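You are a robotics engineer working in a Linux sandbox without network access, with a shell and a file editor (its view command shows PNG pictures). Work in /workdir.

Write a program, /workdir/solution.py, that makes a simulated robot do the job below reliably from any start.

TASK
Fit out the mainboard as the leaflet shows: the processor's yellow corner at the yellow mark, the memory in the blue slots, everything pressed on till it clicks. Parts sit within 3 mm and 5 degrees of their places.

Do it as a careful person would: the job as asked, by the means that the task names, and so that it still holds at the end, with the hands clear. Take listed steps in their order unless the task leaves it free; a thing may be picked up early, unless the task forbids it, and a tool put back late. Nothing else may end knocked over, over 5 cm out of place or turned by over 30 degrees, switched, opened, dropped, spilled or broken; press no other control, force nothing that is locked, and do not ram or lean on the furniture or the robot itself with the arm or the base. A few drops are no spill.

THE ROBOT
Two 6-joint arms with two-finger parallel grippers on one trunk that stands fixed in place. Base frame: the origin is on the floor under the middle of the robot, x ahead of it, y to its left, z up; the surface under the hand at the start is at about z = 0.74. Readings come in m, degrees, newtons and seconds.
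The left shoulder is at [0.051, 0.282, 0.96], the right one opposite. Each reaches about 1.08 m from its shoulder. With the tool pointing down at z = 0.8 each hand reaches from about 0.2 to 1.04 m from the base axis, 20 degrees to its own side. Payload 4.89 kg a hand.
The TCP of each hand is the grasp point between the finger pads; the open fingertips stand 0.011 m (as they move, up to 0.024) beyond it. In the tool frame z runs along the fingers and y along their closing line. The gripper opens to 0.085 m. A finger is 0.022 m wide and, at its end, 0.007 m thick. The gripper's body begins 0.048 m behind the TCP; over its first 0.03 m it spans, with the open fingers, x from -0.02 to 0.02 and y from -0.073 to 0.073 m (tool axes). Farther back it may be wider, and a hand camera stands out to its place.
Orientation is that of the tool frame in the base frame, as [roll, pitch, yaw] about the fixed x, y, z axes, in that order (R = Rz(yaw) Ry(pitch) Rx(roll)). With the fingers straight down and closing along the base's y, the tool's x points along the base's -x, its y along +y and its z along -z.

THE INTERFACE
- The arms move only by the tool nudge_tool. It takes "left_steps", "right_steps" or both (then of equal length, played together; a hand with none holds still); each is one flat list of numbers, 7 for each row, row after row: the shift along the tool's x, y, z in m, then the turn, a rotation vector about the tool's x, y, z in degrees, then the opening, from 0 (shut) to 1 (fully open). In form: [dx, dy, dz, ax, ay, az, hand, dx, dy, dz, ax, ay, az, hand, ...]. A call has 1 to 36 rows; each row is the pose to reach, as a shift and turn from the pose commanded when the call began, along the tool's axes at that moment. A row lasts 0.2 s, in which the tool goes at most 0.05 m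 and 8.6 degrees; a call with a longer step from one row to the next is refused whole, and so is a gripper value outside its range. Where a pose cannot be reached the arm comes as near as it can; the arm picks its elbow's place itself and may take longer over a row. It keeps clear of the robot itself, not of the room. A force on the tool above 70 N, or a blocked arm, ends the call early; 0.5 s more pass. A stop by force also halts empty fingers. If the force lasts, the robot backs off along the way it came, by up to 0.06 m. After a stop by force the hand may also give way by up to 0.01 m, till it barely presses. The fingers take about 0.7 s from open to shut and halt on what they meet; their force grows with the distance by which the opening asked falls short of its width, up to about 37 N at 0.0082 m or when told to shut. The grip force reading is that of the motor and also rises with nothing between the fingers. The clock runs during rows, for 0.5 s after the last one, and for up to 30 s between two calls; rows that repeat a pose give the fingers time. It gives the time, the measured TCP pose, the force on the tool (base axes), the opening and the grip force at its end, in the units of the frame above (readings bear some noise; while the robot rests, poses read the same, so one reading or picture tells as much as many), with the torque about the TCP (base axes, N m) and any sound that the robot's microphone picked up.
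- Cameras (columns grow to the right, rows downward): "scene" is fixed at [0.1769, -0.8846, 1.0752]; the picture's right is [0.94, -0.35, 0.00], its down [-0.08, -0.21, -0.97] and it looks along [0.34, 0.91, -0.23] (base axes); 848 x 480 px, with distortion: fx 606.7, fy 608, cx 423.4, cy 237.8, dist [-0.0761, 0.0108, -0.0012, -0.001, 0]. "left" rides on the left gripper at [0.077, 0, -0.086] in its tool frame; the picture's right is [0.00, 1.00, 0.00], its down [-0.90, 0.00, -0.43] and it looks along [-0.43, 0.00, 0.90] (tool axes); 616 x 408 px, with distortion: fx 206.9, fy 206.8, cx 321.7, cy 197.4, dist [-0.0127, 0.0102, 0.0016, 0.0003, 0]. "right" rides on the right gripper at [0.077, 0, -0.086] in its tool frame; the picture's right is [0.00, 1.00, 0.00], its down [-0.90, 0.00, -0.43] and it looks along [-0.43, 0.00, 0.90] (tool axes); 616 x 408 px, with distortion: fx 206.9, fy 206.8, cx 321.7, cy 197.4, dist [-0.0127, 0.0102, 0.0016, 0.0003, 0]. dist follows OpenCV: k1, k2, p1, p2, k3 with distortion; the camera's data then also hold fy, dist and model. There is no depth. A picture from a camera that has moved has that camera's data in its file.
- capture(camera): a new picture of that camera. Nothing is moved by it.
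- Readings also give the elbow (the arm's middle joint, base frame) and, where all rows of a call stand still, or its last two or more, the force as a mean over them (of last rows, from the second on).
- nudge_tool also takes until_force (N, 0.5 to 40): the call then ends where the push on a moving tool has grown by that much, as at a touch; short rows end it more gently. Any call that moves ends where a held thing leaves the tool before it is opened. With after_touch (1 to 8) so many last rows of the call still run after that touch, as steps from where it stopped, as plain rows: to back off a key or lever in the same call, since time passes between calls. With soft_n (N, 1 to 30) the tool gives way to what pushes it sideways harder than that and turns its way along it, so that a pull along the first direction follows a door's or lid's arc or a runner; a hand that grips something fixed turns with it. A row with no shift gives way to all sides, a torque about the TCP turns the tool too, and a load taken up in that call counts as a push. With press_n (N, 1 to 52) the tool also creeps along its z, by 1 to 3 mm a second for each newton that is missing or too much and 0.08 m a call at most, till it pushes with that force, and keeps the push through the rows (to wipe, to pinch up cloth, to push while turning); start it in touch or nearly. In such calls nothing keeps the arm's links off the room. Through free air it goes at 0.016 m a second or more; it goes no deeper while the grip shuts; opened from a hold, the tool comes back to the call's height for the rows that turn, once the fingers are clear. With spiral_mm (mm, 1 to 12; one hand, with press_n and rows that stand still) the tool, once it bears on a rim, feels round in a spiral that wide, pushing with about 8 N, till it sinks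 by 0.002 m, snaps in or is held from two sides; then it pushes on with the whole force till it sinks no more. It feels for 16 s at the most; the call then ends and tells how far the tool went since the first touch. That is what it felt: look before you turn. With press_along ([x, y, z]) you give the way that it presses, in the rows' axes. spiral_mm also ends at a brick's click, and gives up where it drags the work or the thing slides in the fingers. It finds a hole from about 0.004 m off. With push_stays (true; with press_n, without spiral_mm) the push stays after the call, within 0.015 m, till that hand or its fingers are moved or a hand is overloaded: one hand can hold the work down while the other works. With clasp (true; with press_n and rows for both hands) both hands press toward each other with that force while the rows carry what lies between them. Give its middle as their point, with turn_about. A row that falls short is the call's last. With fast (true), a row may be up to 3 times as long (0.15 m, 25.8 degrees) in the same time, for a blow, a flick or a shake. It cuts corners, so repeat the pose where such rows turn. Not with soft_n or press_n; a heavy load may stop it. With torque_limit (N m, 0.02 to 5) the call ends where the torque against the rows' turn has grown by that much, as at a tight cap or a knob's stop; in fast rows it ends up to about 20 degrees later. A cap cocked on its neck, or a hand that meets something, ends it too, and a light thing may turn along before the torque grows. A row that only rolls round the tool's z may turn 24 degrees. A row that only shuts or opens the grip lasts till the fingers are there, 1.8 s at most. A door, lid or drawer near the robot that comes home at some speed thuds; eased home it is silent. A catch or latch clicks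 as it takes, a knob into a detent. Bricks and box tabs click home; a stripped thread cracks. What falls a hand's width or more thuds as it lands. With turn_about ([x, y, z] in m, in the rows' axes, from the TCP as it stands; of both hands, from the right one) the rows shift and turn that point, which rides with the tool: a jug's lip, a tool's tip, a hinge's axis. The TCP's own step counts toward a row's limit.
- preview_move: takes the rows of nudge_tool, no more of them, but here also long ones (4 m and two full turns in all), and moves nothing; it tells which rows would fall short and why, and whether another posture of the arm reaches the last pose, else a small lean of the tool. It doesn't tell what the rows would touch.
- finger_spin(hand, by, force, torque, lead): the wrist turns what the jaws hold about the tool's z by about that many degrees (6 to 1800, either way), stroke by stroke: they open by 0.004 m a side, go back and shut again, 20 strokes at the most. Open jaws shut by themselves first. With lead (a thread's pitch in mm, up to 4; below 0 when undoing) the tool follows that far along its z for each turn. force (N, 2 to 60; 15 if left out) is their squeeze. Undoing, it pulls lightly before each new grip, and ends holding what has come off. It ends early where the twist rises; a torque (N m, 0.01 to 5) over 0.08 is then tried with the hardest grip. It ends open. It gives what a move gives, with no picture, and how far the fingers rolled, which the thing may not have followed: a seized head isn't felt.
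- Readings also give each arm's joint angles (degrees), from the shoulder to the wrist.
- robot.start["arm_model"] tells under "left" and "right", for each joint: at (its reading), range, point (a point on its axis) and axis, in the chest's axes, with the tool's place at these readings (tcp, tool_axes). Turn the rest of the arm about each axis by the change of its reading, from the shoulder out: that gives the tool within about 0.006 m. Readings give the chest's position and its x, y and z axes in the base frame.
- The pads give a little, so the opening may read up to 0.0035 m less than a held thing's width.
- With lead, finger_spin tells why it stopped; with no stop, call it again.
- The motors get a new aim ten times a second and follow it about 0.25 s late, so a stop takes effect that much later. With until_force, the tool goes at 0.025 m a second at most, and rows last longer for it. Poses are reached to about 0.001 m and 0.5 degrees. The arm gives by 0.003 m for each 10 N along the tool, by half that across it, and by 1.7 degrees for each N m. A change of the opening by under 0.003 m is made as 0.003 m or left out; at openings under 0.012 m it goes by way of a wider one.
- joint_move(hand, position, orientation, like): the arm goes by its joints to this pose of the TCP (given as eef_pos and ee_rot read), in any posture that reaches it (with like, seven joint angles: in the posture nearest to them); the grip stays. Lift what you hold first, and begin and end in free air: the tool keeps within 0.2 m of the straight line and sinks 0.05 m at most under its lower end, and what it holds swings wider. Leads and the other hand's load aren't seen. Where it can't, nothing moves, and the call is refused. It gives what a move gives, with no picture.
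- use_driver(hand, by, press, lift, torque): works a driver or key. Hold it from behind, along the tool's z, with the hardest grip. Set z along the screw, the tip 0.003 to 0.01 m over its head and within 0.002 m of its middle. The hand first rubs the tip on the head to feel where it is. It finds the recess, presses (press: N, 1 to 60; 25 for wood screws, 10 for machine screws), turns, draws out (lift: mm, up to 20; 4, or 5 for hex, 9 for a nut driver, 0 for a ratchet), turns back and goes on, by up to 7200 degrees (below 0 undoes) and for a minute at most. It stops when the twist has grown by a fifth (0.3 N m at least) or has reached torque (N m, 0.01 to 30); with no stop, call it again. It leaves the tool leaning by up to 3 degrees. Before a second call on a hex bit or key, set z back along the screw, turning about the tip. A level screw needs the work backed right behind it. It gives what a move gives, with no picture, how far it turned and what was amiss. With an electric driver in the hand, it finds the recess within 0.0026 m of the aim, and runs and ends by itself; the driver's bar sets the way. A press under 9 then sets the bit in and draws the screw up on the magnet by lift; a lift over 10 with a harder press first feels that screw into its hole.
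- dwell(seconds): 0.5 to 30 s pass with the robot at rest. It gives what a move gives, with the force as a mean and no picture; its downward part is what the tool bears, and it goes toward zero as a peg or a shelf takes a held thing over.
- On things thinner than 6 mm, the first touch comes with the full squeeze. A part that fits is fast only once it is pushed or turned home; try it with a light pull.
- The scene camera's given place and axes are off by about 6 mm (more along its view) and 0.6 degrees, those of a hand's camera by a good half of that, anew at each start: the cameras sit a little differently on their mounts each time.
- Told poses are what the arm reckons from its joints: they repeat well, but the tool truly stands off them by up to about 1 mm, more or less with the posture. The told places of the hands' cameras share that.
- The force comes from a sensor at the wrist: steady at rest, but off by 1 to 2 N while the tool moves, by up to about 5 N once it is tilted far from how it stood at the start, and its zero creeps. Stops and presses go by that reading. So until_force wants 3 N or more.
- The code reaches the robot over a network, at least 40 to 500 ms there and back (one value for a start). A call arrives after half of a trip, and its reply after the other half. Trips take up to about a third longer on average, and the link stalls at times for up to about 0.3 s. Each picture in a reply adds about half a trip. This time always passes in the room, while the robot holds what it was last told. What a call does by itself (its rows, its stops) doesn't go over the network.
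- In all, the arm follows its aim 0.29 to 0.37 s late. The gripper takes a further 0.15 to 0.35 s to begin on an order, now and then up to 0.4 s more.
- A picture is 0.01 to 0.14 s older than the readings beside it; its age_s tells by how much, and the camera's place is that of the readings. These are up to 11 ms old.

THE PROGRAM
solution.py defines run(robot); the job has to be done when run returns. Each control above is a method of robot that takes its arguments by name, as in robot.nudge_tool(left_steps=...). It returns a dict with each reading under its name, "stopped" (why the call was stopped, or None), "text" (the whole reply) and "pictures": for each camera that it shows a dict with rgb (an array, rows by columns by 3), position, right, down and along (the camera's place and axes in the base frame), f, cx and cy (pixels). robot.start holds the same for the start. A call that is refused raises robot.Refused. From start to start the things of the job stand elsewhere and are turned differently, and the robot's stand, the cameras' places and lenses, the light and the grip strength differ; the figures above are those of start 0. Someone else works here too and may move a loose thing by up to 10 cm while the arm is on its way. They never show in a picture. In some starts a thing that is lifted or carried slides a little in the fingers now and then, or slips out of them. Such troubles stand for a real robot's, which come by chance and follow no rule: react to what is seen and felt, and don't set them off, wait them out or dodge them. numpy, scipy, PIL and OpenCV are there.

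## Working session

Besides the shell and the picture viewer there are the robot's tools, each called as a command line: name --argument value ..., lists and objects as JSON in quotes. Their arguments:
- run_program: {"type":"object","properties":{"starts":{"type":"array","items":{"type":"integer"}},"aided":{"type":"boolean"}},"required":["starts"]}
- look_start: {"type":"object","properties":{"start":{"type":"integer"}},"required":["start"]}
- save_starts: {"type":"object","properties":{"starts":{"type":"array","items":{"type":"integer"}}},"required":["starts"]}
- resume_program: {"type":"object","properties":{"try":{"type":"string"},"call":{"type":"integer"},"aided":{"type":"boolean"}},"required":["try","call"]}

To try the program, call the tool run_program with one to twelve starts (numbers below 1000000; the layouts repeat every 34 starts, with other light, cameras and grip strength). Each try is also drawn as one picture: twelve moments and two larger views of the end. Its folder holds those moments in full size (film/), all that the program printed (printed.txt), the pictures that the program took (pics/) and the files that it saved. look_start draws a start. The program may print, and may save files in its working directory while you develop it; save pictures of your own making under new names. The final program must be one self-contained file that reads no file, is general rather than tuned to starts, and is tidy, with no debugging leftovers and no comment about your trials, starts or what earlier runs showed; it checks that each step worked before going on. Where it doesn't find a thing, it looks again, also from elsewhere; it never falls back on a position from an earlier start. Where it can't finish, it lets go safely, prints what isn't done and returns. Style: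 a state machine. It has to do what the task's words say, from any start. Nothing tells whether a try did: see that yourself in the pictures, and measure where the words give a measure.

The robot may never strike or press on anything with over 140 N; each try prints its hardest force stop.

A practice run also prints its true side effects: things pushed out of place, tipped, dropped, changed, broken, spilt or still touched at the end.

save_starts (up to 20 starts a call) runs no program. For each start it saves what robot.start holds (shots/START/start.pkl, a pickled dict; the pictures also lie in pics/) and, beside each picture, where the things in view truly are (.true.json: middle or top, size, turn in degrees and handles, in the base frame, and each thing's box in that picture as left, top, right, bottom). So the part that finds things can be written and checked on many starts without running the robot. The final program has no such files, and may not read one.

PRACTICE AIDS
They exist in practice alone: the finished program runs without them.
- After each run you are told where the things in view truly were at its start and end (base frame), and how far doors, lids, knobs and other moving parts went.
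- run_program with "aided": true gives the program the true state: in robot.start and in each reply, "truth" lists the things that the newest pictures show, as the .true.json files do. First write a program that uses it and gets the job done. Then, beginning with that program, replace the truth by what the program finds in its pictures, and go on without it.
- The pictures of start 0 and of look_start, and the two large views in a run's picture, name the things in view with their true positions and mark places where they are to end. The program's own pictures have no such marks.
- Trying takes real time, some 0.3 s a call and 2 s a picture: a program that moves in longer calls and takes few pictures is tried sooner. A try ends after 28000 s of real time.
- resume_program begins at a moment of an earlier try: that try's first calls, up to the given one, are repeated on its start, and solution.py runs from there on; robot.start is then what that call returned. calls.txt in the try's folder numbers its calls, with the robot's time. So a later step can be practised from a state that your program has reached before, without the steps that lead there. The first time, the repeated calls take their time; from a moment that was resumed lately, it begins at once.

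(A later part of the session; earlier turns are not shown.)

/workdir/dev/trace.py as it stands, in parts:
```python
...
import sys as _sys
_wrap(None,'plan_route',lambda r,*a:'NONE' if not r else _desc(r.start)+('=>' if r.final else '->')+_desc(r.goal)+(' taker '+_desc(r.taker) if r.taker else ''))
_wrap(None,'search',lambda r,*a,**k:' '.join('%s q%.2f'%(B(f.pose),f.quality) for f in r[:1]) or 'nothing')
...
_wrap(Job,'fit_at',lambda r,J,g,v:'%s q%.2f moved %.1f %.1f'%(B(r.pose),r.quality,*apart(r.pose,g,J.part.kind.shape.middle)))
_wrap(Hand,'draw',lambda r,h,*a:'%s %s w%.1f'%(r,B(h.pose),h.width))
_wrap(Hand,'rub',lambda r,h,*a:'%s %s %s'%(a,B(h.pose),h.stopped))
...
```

```bash
cd /workdir/dev; cat src/d_hand.py src/e_board.py src/f_bench.py
```

```text
# ------------------------------------------------------------------------------------ hands

# A hand's frame is the tool frame turned so that z points up and x ahead with the fingers down.
UPRIGHT = turn('y', 180)
SPAN = 85.0


class Setback(Exception):
    """A step did not go as planned."""


def fingertip(opening):
    """How far the fingertips stand beyond the TCP."""
    return np.sqrt(57.5 ** 2 - (opening / 2 - 5.5) ** 2) - 33.7


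def gripper(opening):
    """The shape of a hand with its camera and wrist."""
    return gripper_shape(round(2 * float(np.clip(opening, 0, SPAN))) / 2)


@lru_cache(None)
def gripper_shape(opening):
    inner, tip = opening / 2, -fingertip(opening)
    elbow = (62 + 0.07 * opening, 64 + 0.28 * opening)
    sections = [
        (11, [(inner, tip), (inner + 7, tip), (inner + 7, tip + 38), (inner, tip + 38)]),
        (8, [(inner + 6, tip + 4), (inner + 9, tip + 4), (inner + 15, tip + 25),
             (inner + 15, tip + 40), (inner + 6, tip + 40)]),
        (15, [(inner + 1, tip + 38), (inner + 16, tip + 37), (inner + 32, tip + 47), elbow,
              (elbow[0] - 8, elbow[1] + 12), (8, 80)])]
    fingers = [prism([(side * y, z) for y, z in section], (-half, half), axis=X)
               for half, section in sections for side in (1, -1)]
    return Shape(*fingers, box(20, 28, (48, 80)), drum(42, (66, 150), sides=8),
                 drum(58, (150, 300), sides=8), box((-105, 54), 20, (80, 128)))


class Hand:
    """One arm with its gripper and camera."""

    ARM_LENGTH, WRIST_OFFSET, WRIST_LINK, TOOL_LENGTH = 817.0, 134.0, 100.0, 242.0
    GIVE = 0.7    # at most so many mm for each newton

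    def __init__(self, robot, side):
        self.robot, self.side = robot, side
        self.outward = 1 if side == 'left' else -1
        base = np.add(robot.start['arm_model'][side]['point'][0], robot.start['chest position'])
        self.shoulder = base * 1000
        self.frame = np.eye(4)    # takes this arm's readings into the frame shared by both arms
        self.mount = np.eye(4)    # how the camera sits off its given place
        self.other = self.load = None
        self.table_colours, self.clicks = [], 0
        self.read(robot.start)
        self.opening = min(self.width, SPAN)

    def read(self, reply):
        position = np.multiply(reply[self.side + '_eef_pos'], 1000)
        self.reading = shift(*position) @ turn('xyz', reply[self.side + '_ee_rot']) @ UPRIGHT
        self.width = reply[self.side + '_grip_width'] * 1000
        self.force = np.array(reply[self.side + '_contact_force'])
        self.stopped = reply['stopped']

    def listen(self, reply):
        self.clicks += any(line.startswith('heard') and ('snap' in line or 'click' in line)
                           for line in reply['text'].splitlines())

    @property
    def pose(self):
        return self.frame @ self.reading

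    @property
    def body(self):
        return Body(gripper(self.width), self.pose)

    def reaches(self, pose):
        """Whether the arm can take a pose without stretching out or twisting to its limit."""
        wrist = spot(pose, (0, 0, self.TOOL_LENGTH)) - self.shoulder
        radius = np.hypot(wrist[X], wrist[Y])
        if radius < 1.5 * self.WRIST_OFFSET or abs(yaw_of(pose)) > 140:
            return False
        heading = np.arctan2(wrist[Y], wrist[X]) + self.outward * np.arcsin(self.WRIST_OFFSET / radius)
        lateral = np.array([-np.sin(heading), np.cos(heading), 0])
        link = unit(np.cross(lateral, pose[:3, Z]))
        stretch = norm(wrist - lateral * (wrist @ lateral) - self.WRIST_LINK * link)
        return (130 < stretch < self.ARM_LENGTH - 8 and link @ pose[:3, X] > -0.95
                and abs(lateral @ pose[:3, Z]) < 0.95)

    def play(self, poses, **limits):
        """Passes through poses, a row each, reckoned from where the hand stands."""
        tool, rows = inv(self.pose @ UPRIGHT), []
        for pose in poses:
            step = step_between(np.eye(4), tool @ pose @ UPRIGHT)
            rows += [*step[:3] / 1000, *np.degrees(step[3:]), self.opening / SPAN]
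        reply = self.robot.nudge_tool(**{self.side + '_steps': list(map(float, rows))}, **limits)
        self.listen(reply)
        for hand in (self, self.other):
            hand.read(reply)
        load = self.load or self.other.load
        if load and load.holder.width < 0.5:
            load.hand_to(None)
            raise Setback('it slipped out of the fingers')
        if load and 'left the tool' in str(self.stopped):
            raise Setback('it is slipping')

    def move(self, target, pace=40.0):
        """Moves smoothly along a straight line through free air."""
        start = self.pose
        distance, angle = apart(start, target)
        angle = max(angle, abs(yaw_of(target) - yaw_of(start)))
        cruise = int(np.ceil(max(distance / pace, angle / 7, 1)))
        if cruise > 22:
            self.move(blend(start, target, 0.5), pace)
            return self.move(target, pace)
        speeds = np.convolve(np.ones(cruise), np.ones(3 if distance > 8 or angle > 4 else 1))
        self.play([blend(start, target, share) for share in speeds.cumsum() / speeds.sum()] + [target])
        distance, angle = apart(self.pose, target)
        if self.stopped or distance > 6 or angle > 3:
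            raise Setback(self.stopped or 'the arm fell short of its aim')

    def settle(self, target):
        """Goes to a target close by, as exactly as the joints allow."""
        for _ in range(3):
            miss = step_between(self.pose, target)
            if norm(miss[:2]) < 0.45 and abs(miss[Z]) < 1 and np.degrees(norm(miss[3:])) < 0.35:
                break
            self.move(target)

    def feel(self, depth, force, way=(0, 0, -1), slow=24.0):
        """Moves by up to `depth`, the last of it slowly, and tells whether it met something."""
        start, way, brisk = self.pose, np.array(way), max(depth - slow, 0)
        depths = np.r_[np.linspace(0, brisk, int(np.ceil(brisk / 15)) + 1)[1:],
                       np.linspace(brisk, depth, int(np.ceil((depth - brisk) / 1.5)) + 1)[1:], depth]
        self.play([shift(*way * d) @ start for d in depths], until_force=force)
        if self.stopped:
            return True
        flex = depth - way @ (spot(self.pose) - spot(start))
        bearing = flex > 2 and way @ self.force < -4
        if bearing:
            self.play([shift(*-way * flex) @ self.pose] * 2)
        return bearing

    def press(self, level, forces):
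        """Presses down to a level, with one force after another, and tells whether it clicked."""
        clicks = self.clicks
        for force in forces:
            self.feel(max(spot(self.pose)[Z] - level + self.GIVE * force, 3), force, slow=36)
            if self.clicks > clicks or spot(self.pose)[Z] < level - 4:
                break
        return self.clicks > clicks

    def draw(self, height, force):
        """Draws the load upward, gently at first, and tells whether it came free."""
        start = self.pose
        self.play([shift(z=z) @ start for z in (*range(1, 9), height / 2, height, height)],
                  until_force=force)
        return not self.stopped

    def rub(self, offset, radius=0.0, depth=2.5):
        """Slides what lies under the fingertips by an offset and then in a ring, touching lightly."""
        start = shift(z=-depth) @ self.pose
        end = shift(*offset) @ start
        line = [blend(start, end, share) for share in np.linspace(0, 1, 12)]
        ring = [shift(radius * np.cos(angle), radius * np.sin(angle)) @ end
                for angle in np.linspace(0, 3 * np.pi, 18 if radius else 0)]
        self.play([start, *line, *ring, end, end, shift(z=depth + 1) @ end], until_force=16)

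    def grip(self, opening):
        self.opening = float(np.clip(opening, 0, SPAN))
        self.play([self.pose] * 2)

    def look(self):
        reply = self.robot.capture(camera=self.side)
        self.listen(reply)
        picture = reply['pictures'][self.side]
        self.table_colours.append(table_colour(picture['rgb']))
        gains = TABLE_GREY / np.median(self.table_colours, 0)
        pose = self.frame @ camera_pose(picture) @ self.mount
        return View(picture, pose, gains, [self.body, self.other.body])


def blend(start, end, share):
    """A hand pose between two others; the yaw never passes through the back."""
    yaws = np.array([yaw_of(start), yaw_of(end)])
    leans = [step_between(turn('z', yaw), pose) for yaw, pose in zip(yaws, (start, end))]
    weights = np.array([1 - share, share])
    return stepped(turn('z', weights @ yaws), weights @ leans)


def table_colour(rgb):
    """The commonest light colour in the half of a picture that looks down at the table."""
    colours = np.asarray(rgb, float)[:len(rgb) // 2:4, ::4].reshape(-1, 3)
    colours = colours[colours.min(1) >= np.percentile(colours.min(1), 65)]
    colour = np.median(colours, 0)
    for _ in range(4):
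        distance = norm(colours - colour, axis=1)
        colour = np.median(colours[distance <= np.median(distance)], 0)
    return np.maximum(colour, 1)


# ------------------------------------------------------------------- the board as a yardstick

def match_fiducials(view, board, play):
    """Pairs the board's fiducials with a view's specks, which may be off by `play`."""
    pixels = view.specks
    found = carry(inv(board), view.on_level(pixels, spot(board)[Z]))[:, :2]
    offsets = (FIDUCIALS[None, :, :2] - found[:, None]).reshape(-1, 2)
    offsets = offsets[norm(offsets, axis=1) < play]
    if len(offsets) < 8:
        return FIDUCIALS[:0], pixels[:0]
    votes = cKDTree(offsets).query_ball_point(offsets, 1.2, return_length=True)
    mapped, rows = found + offsets[votes.argmax()], np.c_[found, np.ones(len(found))]
    for tolerance in (1.6, 1.3, 1.0, 0.9):
        distance, index = cKDTree(FIDUCIALS[:, :2]).query(mapped)
        close = distance < tolerance
        if close.sum() < 8:
            return FIDUCIALS[:0], pixels[:0]
        mapped = rows @ np.linalg.lstsq(rows[close], FIDUCIALS[index[close], :2], rcond=None)[0]
    return FIDUCIALS[index[close]], pixels[close]


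def solve(misses, sigmas):
    """The small step, of about the given size, that leaves the least pixel misses."""
    def residuals(scaled):
        miss = misses(scaled * sigmas).ravel() / 0.3
        return np.r_[miss / (1 + (miss / 2) ** 2) ** 0.25, scaled]

    return least_squares(residuals, np.zeros(len(sigmas))).x * sigmas


def calibrate(views, board):
    """How a camera sits off its given place, and the board's pose, from views of the board."""
    mount = np.eye(4)
    for play in (18, 5):
        pairs = [(view, *match_fiducials(view, board, play)) for view in views]
        pairs = [pair for pair in pairs if len(pair[1]) >= 40]
        if len(pairs) < 3:
            raise Setback('the mainboard is not seen well enough')

        def misses(step):
            change, pose = stepped(np.eye(4), step[:6]), stepped(board, step[6:])
            return np.vstack([view.pixels(carry(inv(view.pose @ change) @ pose, points)) - pixels
                              for view, points, pixels in pairs])

        step = solve(misses, np.array([4, 4, 4, 0.01, 0.01, 0.01, 10, 10, 5, 1e-5, 1e-5, 0.03]))
        change, board = stepped(np.eye(4), step[:6]), levelled(stepped(board, step[6:]))
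        mount = mount @ change
        for view in views:
            view.pose = view.pose @ change
    return mount, board


def register(view, board):
    """Corrects a view's pose by the fiducials that it shows, and tells the correction."""
    points, pixels = match_fiducials(view, board, 5)

    def misses(step):
        return view.pixels(carry(inv(stepped(view.pose, step)) @ board, points)) - pixels

    given = view.pose
    view.pose = stepped(given, solve(misses, np.array([0.7] * 3 + [0.002] * 3)))
    return view.pose @ inv(given)


# -------------------------------------------------------------------------------- the bench

TABLE = Shape(box(2000, 2000, (-50, 0), 'plain'))


@dataclass(eq=False)
class Part:
    """One part; its place is told in the frame of the hand that holds it, if any does."""

    kind: Kind
    place: np.ndarray
    holder: Hand = None
    seated: bool = False

    @property
    def pose(self):
        return self.holder.pose @ self.place if self.holder else self.place

    @pose.setter
    def pose(self, pose):
        self.place = inv(self.holder.pose) @ pose if self.holder else pose

    @property
    def body(self):
        return Body(self.kind.shape, self.pose)

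    @property
    def middle(self):
        return spot(self.pose, self.kind.shape.middle)

    def hand_to(self, hand):
        pose = self.pose
        if self.holder:
            self.holder.load = None
        if hand:
            hand.load = self
        self.holder, self.pose = hand, pose


class Bench:
    """What is known of the things on the table, and safe ways for the hands among them."""

    def __init__(self, robot):
        self.hands = left, right = Hand(robot, 'left'), Hand(robot, 'right')
        left.other, right.other = right, left
        self.table, self.board = 740.0, None
        self.fixtures, self.parts = [], []

    def things(self, without=None):
        parts = [part.body for part in self.parts if part is not without]
        return [Body(TABLE, shift(z=self.table)), *self.fixtures, *parts]

    @property
    def extent(self):
        """Two corners of a stretch that is surely table, since the board and the racks stand on it."""
        corners = np.vstack([body.bounds for body in self.fixtures if body.shape is not LEAFLET])
        return corners.min(0)[:2], corners.max(0)[:2]

    def nearer_hand(self, point):
        return min(self.hands, key=lambda hand: norm(hand.shoulder - point))

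    def is_free(self, hand, start, end, margin):
        """Whether a hand can go straight from one pose to another, and keep a margin with its load."""
        others = [*self.things(hand.load), hand.other.body]
        if norm((spot(end) - spot(start))[:2]) > 150:
            # Long ways keep above what may have been moved or has not been found yet.
            others.append(Body(TABLE, shift(z=self.table + (45 if self.parts else 100))))
        distance, angle = apart(start, end)
        for share in np.linspace(1, 0, int(np.ceil(distance / 15 + angle / 8)) + 1):
            pose = blend(start, end, share)
            moving = [Body(gripper(max(hand.width, hand.opening)), pose)]
            if hand.load:
                moving.append(Body(hand.load.kind.shape, pose @ hand.load.place))
            if ((share and not hand.reaches(pose))
                    or any(clearance(body, others, margin) < margin for body in moving)):
                return False
        return True

    def way(self, hand, target):
        """The lowest free way to a pose: straight, or up, across and down again."""
        start = hand.pose
        low = min(spot(start)[Z], spot(target)[Z])
        bends = sorted(product(range(0, 300, 20), (0, 80, 160)), key=sum)
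        for margin, (lift, detour) in product((20, 8, 1), bends):
            up, over = (shift(z=max(low + lift - spot(pose)[Z], 0)) @ pose for pose in (start, target))
            way = [up, shift(-detour) @ blend(up, over, 0.5), over] if detour else [up, over]
            if (all(self.is_free(hand, pose, pose, margin) for pose in way[1:])
                    and all(self.is_free(hand, *leg, margin) for leg in zip(way, way[1:]))
                    and self.is_free(hand, over, target, -3)):
                return [*way, target]
        raise Setback('no free way leads there')

    def travel(self, hand, target):
        for pose in self.way(hand, target):
            if max(apart(hand.pose, pose)) > 2:
                hand.move(pose, 25 if hand.load else 40)

    def viewpoint(self, hand, wish):
        """The free pose within a hand's reach that comes nearest to the one wished for."""
        for up, back in sorted(product(range(0, 200, 20), range(0, 360, 20)), key=sum):
            pose = shift(-back, 0, up) @ wish
            if self.is_free(hand, shift(z=90) @ pose, pose, 22):
                return pose
        raise Setback('the camera cannot get there')

    def rest(self, hand):
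        """Takes a hand out of the way, to its own side."""
        pose = shift(420, hand.outward * 480, self.table + 260)
        if apart(hand.pose, pose)[0] > 10:
            self.travel(hand, pose)
```

```bash
cd /workdir/dev; cat src/g_plan.py; cat viz.py; cat harness.py; cat tr sh py
```

```text
# --------------------------------------------------------------------------------- planning

APPROACH = 45.0    # from how far back the fingers come straight at a part
ROOM = 4.0         # a gap beside the fingers that is good enough

# A grasp is the hand's pose in a part's frame; a scant one takes a thin part off the ground.
# A stand adds the hand and the part's own pose.
Grasp = namedtuple('Grasp', 'hold width cost scant', defaults=[0, False])
Stand = namedtuple('Stand', 'cost hand grasp pose opening')
# A part goes from a stand to its seat, to the table to be taken anew, or to a taker in the air.
# With no goal it is only fetched out into the open.
Route = namedtuple('Route', 'start goal final taker', defaults=[False, None])


@lru_cache(None)
def grasps_of(kind):
    """All the ways to hold a part: each grip, pitched, off centre and less deep."""
    grasps, part = [], [Body(kind.shape, shift())]
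    for grip in kind.grips:
        lesser = abs(grip.width - kind.grips[0].width) > 2
        for flip, pitch, along, depth in product((0, 180), range(-180, 180, 15), (0, -4, 4, -8, 8),
                                                 (grip.depth, 0.6 * grip.depth, 0.5)):
            hold = (grip.frame @ turn('z', flip) @ turn('y', pitch)
                    @ shift(along, 0, fingertip(grip.width) - depth))
            if clearance(Body(gripper(grip.width + 1.5), hold), part, 1) > 0.2:
                cost = 3 * lesser + (along / 6) ** 2 + 8 * (1 - depth / grip.depth) ** 2
                grasps.append(Grasp(hold, grip.width, cost, scant=depth < 2))
    return grasps


def strain(hand, poses):
    """How awkward poses are for a hand: leaning, twisted, or over on the other hand's side."""
    across = np.maximum(-hand.outward * poses[..., Y, 3], 0)
    cost = (tilt_of(poses) / 22) ** 2 + (yaw_of(poses) / 110) ** 2 + across / 150
    return np.where((tilt_of(poses) < 68) & (across < 300), cost, np.inf)


class Site:
    """A place at which a part is taken or left, in any one of some poses."""

    def __init__(self, poses, slacks, others, least=0.4, approach=APPROACH):
        self.poses, self.slacks, self.others = np.array(poses), slacks, others
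        self.least, self.approach = least, approach

    def gap(self, pose, opening):
        return clearance(Body(gripper(opening), pose), self.others, ROOM)

    def stand(self, hand, grasp):
        """The best way for a hand to hold the part here by a grasp, if there is one."""
        strains, best = strain(hand, self.poses @ grasp.hold), Stand(np.inf, hand, grasp, None, 0)
        for index in np.argsort(strains):
            if strains[index] >= best.cost:
                break
            at = self.poses[index] @ grasp.hold
            way = [at @ shift(z=back) for back in (0, 12, 28, self.approach)]
            way += [shift(z=up) @ way[-1] for up in (50, 100)]
            if not (all(map(hand.reaches, (at, way[-2]))) and self.gap(at, grasp.width) > self.least):
                continue
            for slack in self.slacks:
                opening = min(grasp.width + slack, SPAN)
                gap = min(self.gap(pose, opening) for pose in way)
                cost = strains[index] + (ROOM - gap) / 2 + 8 / slack - 8 / self.slacks[0]
                if gap > self.least and cost < best.cost:
                    best = Stand(cost, hand, grasp, self.poses[index], opening)
        return best


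def cheapest(holds, sites, count=1):
    """The stands at all of some sites for those pairs of hand and grasp that cost the least."""
    bounds = [grasp.cost + sum(strain(hand, site.poses @ grasp.hold).min() for site in sites)
              for hand, grasp in holds]
    ranked = []
    for index in np.argsort(bounds):
        if bounds[index] >= (ranked[-1][0] if len(ranked) == count else np.inf):
            break
        (hand, grasp), stands = holds[index], []
        for site in sites:
            stands.append(site.stand(hand, grasp))
            if stands[-1].pose is None:
                break
        else:
            ranked.append((grasp.cost + sum(stand.cost for stand in stands), stands))
            ranked = sorted(ranked, key=lambda entry: entry[0])[:count]
    return [stands for _, stands in ranked]


def free_patch(bench, part):
    """A bare spot of the table, among the fixtures, that both hands reach."""
    low, high = bench.extent
    probe, others = Shape(box(1, 1, (2, 120))), bench.things(part)[1:]
    spots = lattice((high - low) / 2 - 20, 15) + [*(low + high) / 2, bench.table]

    def merit(point):
        room = clearance(Body(probe, shift(*point)), others, part.kind.shape.radius + 45)
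        reached = sum(hand.reaches(shift(z=130) @ shift(*point)) and hand.outward * point[Y] > -270
                      for hand in bench.hands)
        return room + 25 * reached - norm(point - spot(bench.board)) / 30

    return shift(*max(spots, key=merit))


def meeting(bench, part, giver, taker):
    """Stands in the air at which one hand can take a part over from the other, if any."""
    def side_by_side(first, second):
        still = [Body(gripper(second.width), second.hold)]
        return all(clearance(Body(gripper(first.width + slack), first.hold @ shift(z=back)),
                             still, 3) >= 2.5 for slack, back in ((0, 0), (12, 0), (12, 20), (12, 40)))

    for spin in part.kind.turns:
        grasps = giver.grasp, taker.grasp._replace(hold=spin @ taker.grasp.hold)
        if not (side_by_side(*grasps) and side_by_side(*grasps[::-1])):
            continue
        first, second = (grasp.hold[:3, Z] for grasp in grasps)
        up, left, attitude = unit(first + second), unit(first - second) * giver.hand.outward, shift()
        if norm(up) < 0.5 or norm(left) < 0.5:
            continue
        attitude[:3, :3] = np.cross(left, up), left, up
        for x, yaw in product((-60, -150), (0, 30, -30, 60, -60)):
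            pose = bench.board @ shift(x, 0, 140) @ turn('z', yaw) @ attitude
            site = Site([pose @ shift(*-part.kind.shape.middle)], [12], bench.things(part),
                        approach=2 * APPROACH)
            stands = site.stand(giver.hand, grasps[0]), site.stand(taker.hand, grasps[1])
            if all(stand.cost < np.inf for stand in stands):
                return stands
    return None


def plan_route(bench, part, seat, holds):
    """The next leg of a part's way to its seat, for one of some pairs of hand and grasp."""
    kind, others = part.kind, bench.things(part)
    source = [] if part.holder else [Site(part.pose @ kind.turns, (22, 13, 7, 4), others)]
    goal = Site(shift(z=kind.catch) @ seat @ kind.turns, [kind.slack], others)
    tight = Site(goal.poses, goal.slacks, others, least=-1)
    for stands in cheapest(holds, [tight] if part.holder else [*source, goal]):
        return Route(stands[0], stands[-1], final=True)
    if kind.stands:
        # It is set down upright or, if it is upside down, on an edge from which it tips upright.
        patch, tipping = free_patch(bench, part), [turn('zx', (spin, 75)) for spin in (0, 90, 180, 270)]
        for leans in [[shift()], tipping][:1 + (tilt_of(part.pose) > 100)]:
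            poses = [patch @ turn('z', yaw) @ shift(z=-carry(lean, kind.shape.corners)[:, Z].min()) @ lean
                     for yaw, lean in product(range(0, 360, 45), leans)]
            for stands in cheapest(holds, [*source, Site(poses, [kind.slack + 6], others)]):
                return Route(stands[0], stands[-1])
    givers = [Stand(0, *holds[0], None, 0)] if part.holder else [
        stand for stand, in cheapest(holds, source, 40)]
    takers = [stand for hand in bench.hands
              for stand, in cheapest(list(product([hand], grasps_of(kind))), [goal], 80)]
    pairs = [pair for pair in product(givers, takers) if pair[0].hand is not pair[1].hand]
    for giver, taker in sorted(pairs, key=lambda pair: sum(s.cost + s.grasp.cost for s in pair)):
        stands = meeting(bench, part, giver, taker)
        if stands:
            return Route(giver, stands[0], taker=stands[1])
    return Route(givers[0], None) if givers else None


def pushing_pose(hand, body, point, others):
    """Where a shut hand stands when its fingertips are on a body's top, over a point of it."""
    point = spot(body.pose, point)
    top = shift(*point[:2], max(ground(point[None] + [0, 0, 200], [body])[0], point[Z]))
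    holds = [(hand, Grasp(turn('z', yaw) @ lean @ shift(z=fingertip(0)), 0, cost=yaw % 90 == 0))
             for yaw in range(0, 360, 45) for lean in (shift(), turn('y', -15) @ shift(10))]
    for stand, in cheapest(holds, [Site([shift(z=1) @ top], [1], others)]):
        return top @ stand.grasp.hold
    raise Setback('the fingers cannot get at it to press it')


def ways_out(bench, part):
    """Level shifts that slide a part into more open ground, the best first."""
    shape, others = part.kind.shape, bench.things(part)
    around = (carry(part.pose, shape.edges[0][::8])[:, None] + lattice(14, 14)).reshape(-1, 3)
    low, high = bench.extent

    def fit(offset):
        return clearance(Body(shape, shift(*offset, 2) @ part.pose), others, 0)

    def hindrance(offset):
        end = part.middle[:2] + offset
        walls = ground(around + [*offset, 80], others) > around[:, Z].min() + 2
        jam = fit((0, 0)) - min(fit(share * offset) for share in (0.25, 0.5, 0.75, 1))
        return walls.mean() + max(jam, 0) / 3 + np.maximum(low - end, end - high).clip(0).sum() / 20

    offsets = [spot(turn('z', angle), (length, 0, 0))[:2]
               for length in (15, 30, 50) for angle in range(0, 360, 30)]
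    return sorted(offsets, key=hindrance)


import pickle,glob,json,os
from core import *
np.set_printoptions(precision=2,suppress=True,linewidth=200)
def pic(f):
    p=json.load(open(f[:-4]+'.json'));p['rgb']=cv2.imread(f)[:,:,::-1].copy();return p
class Run:
    def __init__(s,d):
        d=sorted(glob.glob(f'/workdir/runs/{d}'+('' if '_' in d else '*')))[0];s.d=d
        s.log=pickle.load(open(d+'/log.pkl','rb'))
        F=sorted([f for f in glob.glob(d+'/pics/*.png') if int(os.path.basename(f).split('_')[0])>0],key=lambda f:int(os.path.basename(f).split('_')[0]))
        F=F[len(F)-len(s.log):] if len(F)>len(s.log) else F
        s.name=d.split('start')[-1]
        s.e={int(os.path.basename(f).split('_')[0]):(f,l) for f,l in zip(F,s.log)};s.c={};s.ids=list(s.e)
    def __getitem__(s,i):
        if i not in s.c:
            f,l=s.e[i];v=View(pic(f),l['pose'].copy(),l['gains'],[Body(gripper(round(min(w,85))),p) for p,w in l['hands']]);v.l=l;v.i=i;s.c[i]=v
        return s.c[i]
    def tag(s,t,side=None): return [s[i] for i in s.ids if s.e[i][1]['tag']==t and side in(None,s.e[i][1]['side'])]
def runs(p): return [Run(os.path.basename(d)) for d in sorted(glob.glob(f'/workdir/runs/{p}_*'),key=lambda d:int(d.split('start')[-1]))]
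SHAPES=[BOARD,LEAFLET]+[r.shape for r in RACKS]
import time
def draw(v,bodies,at=None,half=None,size=450,col=(255,0,255),raw=False,blockers=()):
    if at is None: c=v.size/2;hx,hy=v.size/2
    else: c=v.project(np.array([at]))[0];hx=hy=half/v.grain(at)
    k=size/2/hx;M=np.array([[k,0,k*(hx-c[0])],[0,k,k*(hy-c[1])]])
    im=cv2.warpAffine(v.rgb,M,(size,int(2*hy*k)),flags=cv2.INTER_CUBIC);im=np.ascontiguousarray((255*np.clip(im/255,0,1)**.75).astype(np.uint8))
    for b in bodies:
        eye=spot(inv(b.pose),v.eye)
        if (b.shape.tones==TONE['other']).all() or raw:
            P,T,A,B=b.shape.edges;s=P-eye;P=P[np.sum(s*A,1)*np.sum(s*B,1)<0]
            P=P[b.shape.cast(eye,P)[0]>norm(P-eye,axis=1)-.5]
        else:
            P=b.shape.outline(eye,0.5).points;P=P[~hidden(v.eye,carry(b.pose,P),[*v.hands,*blockers])]
        P=carry(b.pose,P);P=P[carry(inv(v.pose),P)[:,2]>5]
        for u in v.project(P)@M[:,:2].T+M[:,2]:
            if abs(u).max()<5000: cv2.circle(im,tuple(np.round(u*16).astype(int)),12,col,-1,cv2.LINE_AA,4)
    cv2.putText(im,str(getattr(v,'i','')),(3,14),0,.5,(255,255,0),1)
    return im
def sheet(ims,cols):
    H=max(i.shape[0] for i in ims);W=max(i.shape[1] for i in ims)
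    ims=[cv2.copyMakeBorder(i,0,H-i.shape[0],0,W-i.shape[1],0) for i in ims]
    while len(ims)%cols: ims.append(ims[0]*0)
    cv2.imwrite('/tmp/m.png',np.vstack([np.hstack(ims[i:i+cols]) for i in range(0,len(ims),cols)])[:,:,::-1])
def plane(v,T,u,w,k=6,tick=5):
    """rectified picture of the xy plane of frame T (x right, y up) with ticks"""
    a,b=np.meshgrid(np.arange(u[0],u[1],1/k),np.arange(w[1],w[0],-1/k))
    uv=v.project(carry(T,np.c_[a.ravel(),b.ravel(),a.ravel()*0])).reshape(*a.shape,2).astype(np.float32)
    im=np.ascontiguousarray((255*np.clip(cv2.remap(v.rgb,uv,None,cv2.INTER_CUBIC)/255,0,1)**.7).astype(np.uint8))
    xs=[x for x in range(int(u[0]),int(u[1])) if x%tick==0];ys=[y for y in range(int(w[0]),int(w[1])) if y%tick==0]
    for x in xs:
        for y in ys: cv2.circle(im,(round((x-u[0])*k),round((w[1]-y)*k)),1 if x%(2*tick)==0 and y%(2*tick)==0 else 0,(255,0,255),-1)
        if x%(2*tick)==0: cv2.putText(im,str(x),(int((x-u[0])*k)-8,10),0,.35,(255,255,0),1)
    for y in ys:
        if y%(2*tick)==0: cv2.putText(im,str(y),(0,int((w[1]-y)*k)+4),0,.35,(255,255,0),1)
    return im
if os.path.exists('/tmp/m.png'): os.remove('/tmp/m.png')
NAMES={k.name:k for k in KINDS};NAMES['blue network card']=NETWORK_CARD;NAMES['red video card']=VIDEO_CARD
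def tpose(t):
    k=NAMES[t['name']];P=turn('z',t['yaw']+90);m=k.shape.middle.copy()
    if k is PROCESSOR_SINK: m[2]=18
    return shift(*(np.array(t['centre'])*1e3-spot(P,m)))@P
def truths(vs):
    T=[]
    for v in vs:
        for t in v.l['truth'] or []:
            if t['name'] in NAMES and not any(t['name']==u['name'] and norm(np.subtract(t['centre'],u['centre']))<.008 for u in T): T.append(t)
    return [(NAMES[t['name']],tpose(t),t['tilt']) for t in T]
RPOS=[(-150,-234),(20,-336),(60,256),(-115,255)]
def tboard(R):
    P=[p for k,p,_ in truths([R[i] for i in R.ids[:2]]) if k is VIDEO_CARD]
    c=[t for i in R.ids[:2] for t in R.e[i][1]['truth'] if t['name']=='red video card'][0]['centre']
    return shift(c[0]*1e3+89,c[1]*1e3-262.8,759.6)
def tfix(R):
    b=tboard(R);return [Body(BOARD,b)]+[Body(r.shape,b@shift(*p,-19.6)) for r,p in zip(RACKS,RPOS)]
def err(k,p,q):
    n=max(k.symmetry,k.lookalikes);d=spot(p,k.shape.middle)-spot(q,k.shape.middle)
    return np.r_[d,tilt_of(p),(yaw_of(p)-yaw_of(q)+180/n)%(360/n)-180/n]
def cases(p='010'):
    for R in runs(p):
        if not R.tag('survey'): continue
        fx=tfix(R)+[Body(TABLE,shift(z=740))]
        for n,k in NAMES.items():
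            vs=R.tag(n if 'card' not in n else 'security module')[:3]
            if not vs or n in('network card','video card'): continue
            T=truths(vs[-1:]);aim=spot(vs[-1].l['hands'][0][0]);c=[t for t in T if t[0] is k]
            if not c: continue
            _,P,tilt=min(c,key=lambda t:norm((spot(t[1])-aim)[:2]))
            if tilt>3 or (k is NARROW_SINK and R.name in('14','32')): continue
            yield R,k,P,vs,fx+[Body(kk.shape,p) for kk,p,_ in T if p is not P]
class Fake:
    start=pickle.load(open('../shots/0/start.pkl','rb'))
def bench_of(R):
    B=Bench(Fake);B.board=tboard(R);B.fixtures=tfix(R);L=pickle.load(open(R.d+'/leaf.pkl','rb'));B.fixtures.append(Body(LEAFLET,shift(*spot(L)[:2],740)@turn('z',yaw_of(L))))
    for r,F in zip(RACKS,B.fixtures[1:]): B.parts+=[Part(k,F.pose@shift(*p)) for k,p in r.stock]
    B.parts+=[Part(k,shift(*spot(p)[:2],740)@turn('z',yaw_of(p))) for k,p,_ in truths(R.tag('survey')) if k in(FAN,PROCESSOR_SINK,NARROW_SINK,SQUARE_SINK)]
    for h in B.hands: h.reading=shift(420,h.outward*480,1000)
    return B
def desc(s):
    if s is None or s.pose is None: return '-'
    at=s.pose@s.grasp.hold;return '%s(w%.0f o%.0f y%.0f t%.0f c%.1f+%.1f)'%(s.hand.side[0],s.grasp.width,s.opening,yaw_of(at),tilt_of(at),s.cost,s.grasp.cost)
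def rdesc(r): return 'NONE' if not r else desc(r.start)+('=>' if r.final else '->')+desc(r.goal)+(' taker '+desc(r.taker) if r.taker else '')
def pairs(R,kind=None):
    """measure pairs: (views, kind, believed pose)"""
    I=[i for i in R.ids if R.e[i][1]['tag']=='measure']
    for a,b in zip(I,I[1:]):
        la,lb=R.e[a][1],R.e[b][1]
        if lb['n']!=la['n']+1: continue
        k,p=[(KINDS[k],p) for k,p,h,s in la['parts'] if h][0]
        if kind in(None,k): yield [R[a],R[b]],k,p
def others_of(l,skip):
    return [Body(TABLE,shift(z=spot(l['board'])[Z]-19.6))]+[Body(SHAPES[s],p) for s,p in l['fixtures']]+[Body(KINDS[k].shape,p) for j,(k,p,h,s) in enumerate(l['parts']) if j!=skip]
def located(R):
    """(ids of 3 locate views, aim id, part index, kind, pose as picked)"""
    for n,i in enumerate(R.ids):
        l=R.e[i][1]
        if l['tag']=='pick' and R.e[R.ids[n-1]][1]['tag']=='locate':
            at=spot(l['hands'][0][0],(0,0,-65))
            j=int(np.argmin([norm(spot(p,KINDS[k].shape.middle)-at)+1e3*s for k,p,h,s in l['parts']]))
            yield R.ids[n-3:n],i,j,KINDS[l['parts'][j][0]],l['parts'][j][1]


def job_at(l,j):
    """a Job as it stood at a logged view, with part j in work"""
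    Fake.Refused=KeyError;J=Job(Fake);b=J.bench;b.board=l['board'];b.table=spot(b.board)[Z]-19.6
    b.fixtures=[Body(SHAPES[s],p) for s,p in l['fixtures']];b.parts=[Part(KINDS[k],p.copy(),None,s) for k,p,h,s in l['parts']]
    for h in b.hands: h.reading=shift(420,h.outward*480,1000)
    J.part=b.parts[j];k=J.part.kind;J.seat=b.board@shift(*k.seats[min(sum(p.seated for p in b.parts if p.kind is k),len(k.seats)-1)]);J.source=J.part.pose
    return J
def Bd(J,p): p=inv(J.bench.board)@p;return '[%.1f %.1f %.1f y%.1f t%.1f]'%(*spot(p,J.part.kind.shape.middle),yaw_of(p),tilt_of(p))
import pickle,time as _t
np.set_printoptions(precision=1,suppress=True,linewidth=200)
LOG=[];TRUTH={};TAG=['']
class Spy:
    def __init__(s,r): s.r=r;s.start=r.start;s.Refused=r.Refused;s.n=0;s.last=r.start
    def __getattr__(s,k):
        f=getattr(s.r,k)
        def g(**a):
            s.n+=1;r=f(**a);s.last={**s.last,**r};return r
        return g
_look=Hand.look
def _l(H):
    v=_look(H);v.i=H.robot.n
    LOG.append(dict(n=H.robot.n,tag=TAG[0],side=H.side,pose=v.pose,hands=[(h.pose,h.width) for h in (H,H.other)],gains=TABLE_GREY/np.median(H.table_colours,0),truth=H.robot.last.get('truth'),board=BENCH[0].board,
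        fixtures=[(SHAPES.index(b.shape),b.pose) for b in BENCH[0].fixtures],parts=[(KINDS.index(p.kind),p.pose,bool(p.holder),p.seated) for p in BENCH[0].parts]))
    pickle.dump(LOG,open('log.pkl','wb'));return v
Hand.look=_l
SHAPES=[BOARD,LEAFLET]+[r.shape for r in RACKS]
BENCH=[None];_bi=Bench.__init__
def _b(s,r): _bi(s,r);BENCH[0]=s
Bench.__init__=_b
#!/bin/bash
# tr run_start 'pattern' nlines [occurrence]
awk -v p="$2" -v N="$3" -v K="${4:-1}" '$0~p{k++; if(k==K)f=1} f&&!/register/{print; if(++n>=N)exit}' /workdir/runs/$1/trace.txt | sed -E 's/^ *([0-9]+) +[0-9]+ +/\1 /; s/ clicks/ c/; s/end cpu [0-9.]+/end/; s/truth-mine/T/; s/  +/ /g' | cut -c1-135
#!/bin/bash
sed -E 's/^ *([0-9]+) +[0-9]+ +/\1 /; s/ clicks/ c/; s/end cpu [0-9.]+/end/; s/truth-mine/T/; s/  +/ /g; s/ F\[[^]]*\]//' | cut -c1-150
#!/bin/bash
rm -f /tmp/m.png; cd /workdir/dev; python3 build.py; (echo "from viz import *"; cat) > _tmp.py; OMP_NUM_THREADS=1 OPENBLAS_NUM_THREADS=1 python3 _tmp.py "$@"
```

```bash
cd /workdir/dev; sed -i 's/lambda r,h,\*a:/lambda r,h,*a,**k:/g; s/lambda r,\*a:/lambda r,*a,**k:/g' trace.py; ./tr 017_start0 'locate processor heat' 90
```

```text
146 == locate processor heat sink
153 fit_at [70.4 -220.3 -20.8 y60.2 t0.1] q0.56 moved 1.2 0.2
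153 end [70.4 -220.3 -20.8 y60.2 t0.1] T [-0.3 0. 1.4] yaw 240.0 tilt 0.0
153 == pick processor heat sink
153 plan_route r(w58.0 o80 y60 t0 c0.3+0.0)=>r(w58.0 o72 y0 t0 c0.4+0.0)
155 refine [70.7 -220.4 -20.8 y-119.8 t0.1] q0.55 moved 0.3 0.0
159 feel r 45 5N -> False [71.5 -220.2 9.9 y60.6 t0.1] F[0. 0. 0.1] w80.4 c 0
160 grip r 0.0 -> 58.0 F[-0.2 -0.2 0.1]
161 !! Setback('it is slipping') ['[-92.4 419.7 239.8 y0.1 t0.2]', '[71.4 -220.1 40.1 y60.6 t0.1]']
161 end [70.9 -220.4 9.3 y-119.8 t0.1] T [ -2.7 -1.9 -28.7] yaw 240.0 tilt 0.0
161 PRINT processor heat sink, PICK: it is slipping
161 == recover processor heat sink
162 !! Setback('it slipped out of the fingers') ['[-92.4 419.7 239.8 y0.1 t0.2]', '[71.2 -219.8 64.8 y60.6 t0.1]']
162 end [70.7 -220.1 34.0 y-119.8 t0.1] T [ -2.5 -2.2 -53.4] yaw 240.0 tilt 0.0
162 PRINT processor heat sink, RECOVER: it slipped out of the fingers
162 == recover processor heat sink
163 grip r 5.0 -> 6.0 F[ 0. -0.3 -0.5]
164 feel r 45 20N -> False [71.1 -220.2 109.6 y60.6 t0.2] F[ 0.4 0. -0.3] w6.0 c 0
164 end [70.4 -220.3 -20.8 y-119.8 t0.1] T [-2.3 -2. 1.4] yaw 240.0 tilt 0.0
164 == locate processor heat sink
170 fit_at [68.6 -221.8 -20.9 y-119.5 t0.1] q0.59 moved 2.3 0.3
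170 end [68.6 -221.8 -20.9 y-119.5 t0.1] T [-0.5 -0.6 1.5] yaw 240.0 tilt 0.0
170 == pick processor heat sink
170 plan_route r(w58.0 o80 y61 t0 c0.3+0.0)=>r(w58.0 o72 y0 t0 c0.4+0.0)
172 refine [68.9 -222.0 -20.9 y-119.5 t0.1] q0.56 moved 0.3 0.0
175 feel r 45 5N -> False [68.8 -221.9 9.1 y60.3 t0.1] F[ 0.5 -0.1 0.2] w80.0 c 0
176 grip r 0.0 -> 58.0 F[ 0.6 -0.2 0.3]
177 draw True [68.5 -221.6 39.4 y60.3 t0.1] w58.0
177 plan_route r(w58.0 o72 y-0 t0 c0.4+0.0)=>r(w58.0 o72 y-0 t0 c0.4+0.0)
177 end [68.6 -221.8 9.2 y-119.5 t0.1] T [-0.4 -0.5 1.4] yaw 240.0 tilt 0.0
177 == insert processor heat sink
178 !! Setback('it is slipping') ['[-92.4 419.7 239.8 y0.1 t0.2]', '[69.5 -221.9 79.8 y60.3 t0.2]']
178 end [69.4 -222.2 49.6 y-119.5 t0.4] T [ 0.6 1.8 -69. ] yaw 242.0 tilt 0.0
178 PRINT processor heat sink, INSERT: it is slipping
178 == recover processor heat sink
179 !! Setback('it slipped out of the fingers') ['[-92.4 419.7 239.8 y0.1 t0.2]', '[69.2 -221.8 104.9 y60.3 t0.2]']
179 end [69.1 -222.1 74.7 y-119.5 t0.4] T [ 0.9 1.7 -94.1] yaw 242.0 tilt 0.0
179 PRINT processor heat sink, RECOVER: it slipped out of the fingers
179 == recover processor heat sink
180 grip r 5.0 -> 6.0 F[-0.1 0.5 -0.3]
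181 feel r 45 20N -> False [69.7 -222.0 149.2 y60.3 t0.2] F[ 0.8 0.3 -0.5] w6.0 c 0
181 end [68.6 -221.8 -20.9 y-119.5 t0.1] T [1.5 1.4 1.5] yaw 242.0 tilt 0.0
181 == locate processor heat sink
187 fit_at [71.4 -220.4 -20.9 y-117.9 t0.1] q0.57 moved 3.1 1.6
187 end [71.4 -220.4 -20.9 y-117.9 t0.1] T [-1.3 0.1 1.5] yaw 242.0 tilt 0.0
187 == pick processor heat sink
187 plan_route r(w58.0 o80 y62 t0 c0.3+1.0)=>r(w58.0 o72 y0 t0 c0.4+1.0)
189 refine [71.6 -220.2 -20.9 y62.1 t0.1] q0.53 moved 0.2 0.0
193 feel r 45 5N -> False [71.0 -220.0 10.3 y62.3 t0.2] F[-0.1 0.2 0.3] w80.4 c 0
194 grip r 0.0 -> 58.0 F[0. 0.5 0. ]
195 draw True [71.0 -220.2 40.7 y62.1 t0.1] w58.0
195 plan_route r(w58.0 o72 y0 t0 c0.4+0.0)=>r(w58.0 o72 y0 t0 c0.4+0.0)
195 end [71.3 -220.3 9.2 y62.1 t0.1] T [-1.2 -0. 1.4] yaw 242.0 tilt 0.0
195 == insert processor heat sink
196 SABOTAGE [70.7 -220.2 80.3 y62.1 t0.1]
197 !! Setback('it slipped out of the fingers') ['[-92.4 419.7 239.8 y0.1 t0.2]', '[70.8 -220.2 80.6 y62.1 t0.1]']
197 end [71.1 -220.3 49.1 y62.1 t0.1] T [ -1. -0. -68.5] yaw 241.0 tilt 0.0
197 PRINT processor heat sink, INSERT: it slipped out of the fingers
197 PRINT SKIP processor heat sink
197 SKIP
197 == choose processor heat sink
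197 == locate push pin
207 fit_at [81.3 -335.1 -16.0 y171.5 t0.0] q0.69 moved 0.7 8.5
207 end [81.3 -335.1 -16.0 y171.5 t0.0] T [-1.4 -0.2 -1.2] yaw 0.0 tilt 0.0
207 == pick push pin
207 plan_route r(w12.0 o34 y7 t0 c0.0+0.0)=>r(w12.0 o20 y0 t0 c0.7+0.0)
211 refine [81.0 -335.2 -16.0 y-173.5 t0.0] q0.71 moved 0.3 0.0
213 feel r 45 5N -> False [81.0 -335.4 30.8 y6.3 t0.2] F[0.5 0.3 0.3] w34.4 c 0
214 grip r 0.0 -> 12.0 F[0.4 0.5 0.6]
215 draw True [80.9 -335.1 60.7 y6.3 t0.2] w12.0
215 plan_route r(w12.0 o20 y-0 t0 c0.7+0.0)=>r(w12.0 o20 y-0 t0 c0.7+0.0)
215 end [80.9 -334.9 13.9 y-173.5 t0.0] T [-1. -0.4 -2.1] yaw 0.0 tilt 0.0
215 == insert push pin
217 SABOTAGE [76.4 -161.0 160.5 y3.4 t0.2]
218 !! Setback('it slipped out of the fingers') ['[-92.4 419.7 239.8 y0.1 t0.2]', '[76.4 -161.2 160.5 y3.4 t0.1]']
218 end [76.4 -161.3 113.7 y-176.4 t0.3] T [ -36.2 -174.2 -130.9] yaw 0.0 tilt 0.0
218 PRINT push pin, INSERT: it slipped out of the fingers
218 == recover push pin
219 grip r 5.0 -> 6.0 F[ 0.1 -0.2 -0.6]
220 feel r 45 20N -> False [77.0 -161.2 205.1 y3.4 t0.1] F[-0.1 0.1 -0.7] w6.0 c 0
220 end [76.4 -161.3 -20.6 y-176.4 t0.3] T [ -36.2 -174.2 3.4] yaw 0.0 tilt 0.0
220 == locate push pin
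229 fit_at [71.9 -168.6 -20.6 y-174.4 t0.0] q0.04 moved 8.7 2.0
229 search [99.4 -52.0 11.1 y-43.7 t60.6] q0.19
235 search [216.1 -314.4 -16.8 y-110.5 t82.4] q0.67
242 fit_at [216.6 -313.7 -17.2 y-94.6 t81.7] q0.71 moved 0.5 14.8
242 end [216.6 -313.7 -17.2 y-94.6 t81.7] T [-1. -1. -1.3] yaw -22.0 tilt 83.0
242 == pick push pin
242 plan_route r(w12.0 o34 y-31 t8 c1.6+3.1)->-
244 refine [216.7 -313.6 -17.2 y145.4 t81.7] q0.72 moved 0.1 0.0
```

```bash
cd /workdir/dev; for s in 0 11 13 18; do echo "== $s"; grep -E "SABOTAGE|PRINT" ../runs/017_start$s/trace.txt | ./sh | cut -c1-110; done
```

```text
== 0
81 PRINT processor, MEASURE: it slipped out of the fingers
161 PRINT processor heat sink, PICK: it is slipping
162 PRINT processor heat sink, RECOVER: it slipped out of the fingers
178 PRINT processor heat sink, INSERT: it is slipping
179 PRINT processor heat sink, RECOVER: it slipped out of the fingers
196 SABOTAGE [70.7 -220.2 80.3 y62.1 t0.1]
197 PRINT processor heat sink, INSERT: it slipped out of the fingers
197 PRINT SKIP processor heat sink
217 SABOTAGE [76.4 -161.0 160.5 y3.4 t0.2]
218 PRINT push pin, INSERT: it slipped out of the fingers
354 PRINT push pin, INSERT: it slipped out of the fingers
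371 SABOTAGE [0.6 -236.5 140.1 y-2.0 t0.4]
372 PRINT push pin, INSERT: it slipped out of the fingers
431 PRINT SKIP push pin
475 SABOTAGE [203.9 -359.1 129.4 y29.7 t0.4]
476 PRINT cooler fan, INSERT: it slipped out of the fingers
499 PRINT cooler fan, INSERT: it does not meet its seat
535 PRINT cooler fan, INSERT: it does not meet its seat
548 PRINT cooler fan, INSERT: it does not meet its seat
559 PRINT cooler fan, INSERT: it does not meet its seat
559 PRINT SKIP cooler fan
578 SABOTAGE [-138.5 -253.4 79.1 y-28.6 t0.1]
579 PRINT square heat sink, INSERT: it slipped out of the fingers
653 SABOTAGE [8.2 38.9 104.4 y-87.8 t0.2]
654 PRINT narrow heat sink, INSERT: it slipped out of the fingers
752 SABOTAGE [59.7 200.9 114.7 y-0.2 t0.1]
753 PRINT memory stick, INSERT: it slipped out of the fingers
844 SABOTAGE [47.6 139.6 102.3 y-0.4 t0.2]
845 PRINT memory stick, INSERT: it slipped out of the fingers
894 SABOTAGE [-103.3 17.7 90.5 y-0.1 t0.1]
895 PRINT security module, INSERT: it slipped out of the fingers
967 PRINT security module, LOCATE: it is not in sight
1033 PRINT security module, LOCATE: it is not in sight
== 11
139 SABOTAGE [73.4 37.7 120.9 y29.8 t0.3]
140 PRINT push pin, INSERT: it slipped out of the fingers
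220 PRINT push pin, LOCATE: it is not in sight
279 SABOTAGE [53.9 -210.5 120.5 y-12.1 t0.4]
280 PRINT push pin, INSERT: it slipped out of the fingers
337 SABOTAGE [-1.8 37.0 119.7 y-45.1 t0.4]
338 PRINT push pin, INSERT: it slipped out of the fingers
354 PRINT push pin, SLIDE_OUT: the fingers cannot get at it to press it
363 PRINT push pin, SLIDE_OUT: the fingers cannot get at it to press it
372 PRINT push pin, SLIDE_OUT: the fingers cannot get at it to press it
== 13
77 SABOTAGE [-144.0 -209.7 82.6 y-7.3 t0.4]
78 PRINT processor, INSERT: it slipped out of the fingers
139 SABOTAGE [28.2 -162.7 80.2 y-55.7 t0.3]
140 PRINT processor heat sink, INSERT: it slipped out of the fingers
195 SABOTAGE [73.0 38.5 120.8 y30.3 t0.1]
196 PRINT push pin, INSERT: it slipped out of the fingers
263 SABOTAGE [72.8 -37.6 121.6 y-30.0 t0.1]
264 PRINT push pin, INSERT: it slipped out of the fingers
327 PRINT push pin, PICK: the fingers closed to 38.4 mm instead of 35.5 mm
395 PRINT SKIP push pin
411 SABOTAGE [-1.8 -37.2 120.0 y-36.8 t0.4]
412 PRINT push pin, INSERT: it slipped out of the fingers
504 SABOTAGE [-14.1 -128.1 120.5 y19.7 t0.2]
505 PRINT push pin, INSERT: it slipped out of the fingers
582 SABOTAGE [-79.5 -108.8 78.2 y1.0 t0.1]
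583 PRINT square heat sink, INSERT: it slipped out of the fingers
629 SABOTAGE [14.1 8.3 123.1 y1.0 t0.2]
630 PRINT narrow heat sink, INSERT: it slipped out of the fingers
846 SABOTAGE [43.5 -47.0 122.1 y0.2 t0.1]
847 PRINT memory stick, INSERT: it slipped out of the fingers
== 18
76 SABOTAGE [34.2 0.3 83.0 y90.1 t0.4]
77 PRINT processor, INSERT: it slipped out of the fingers
```

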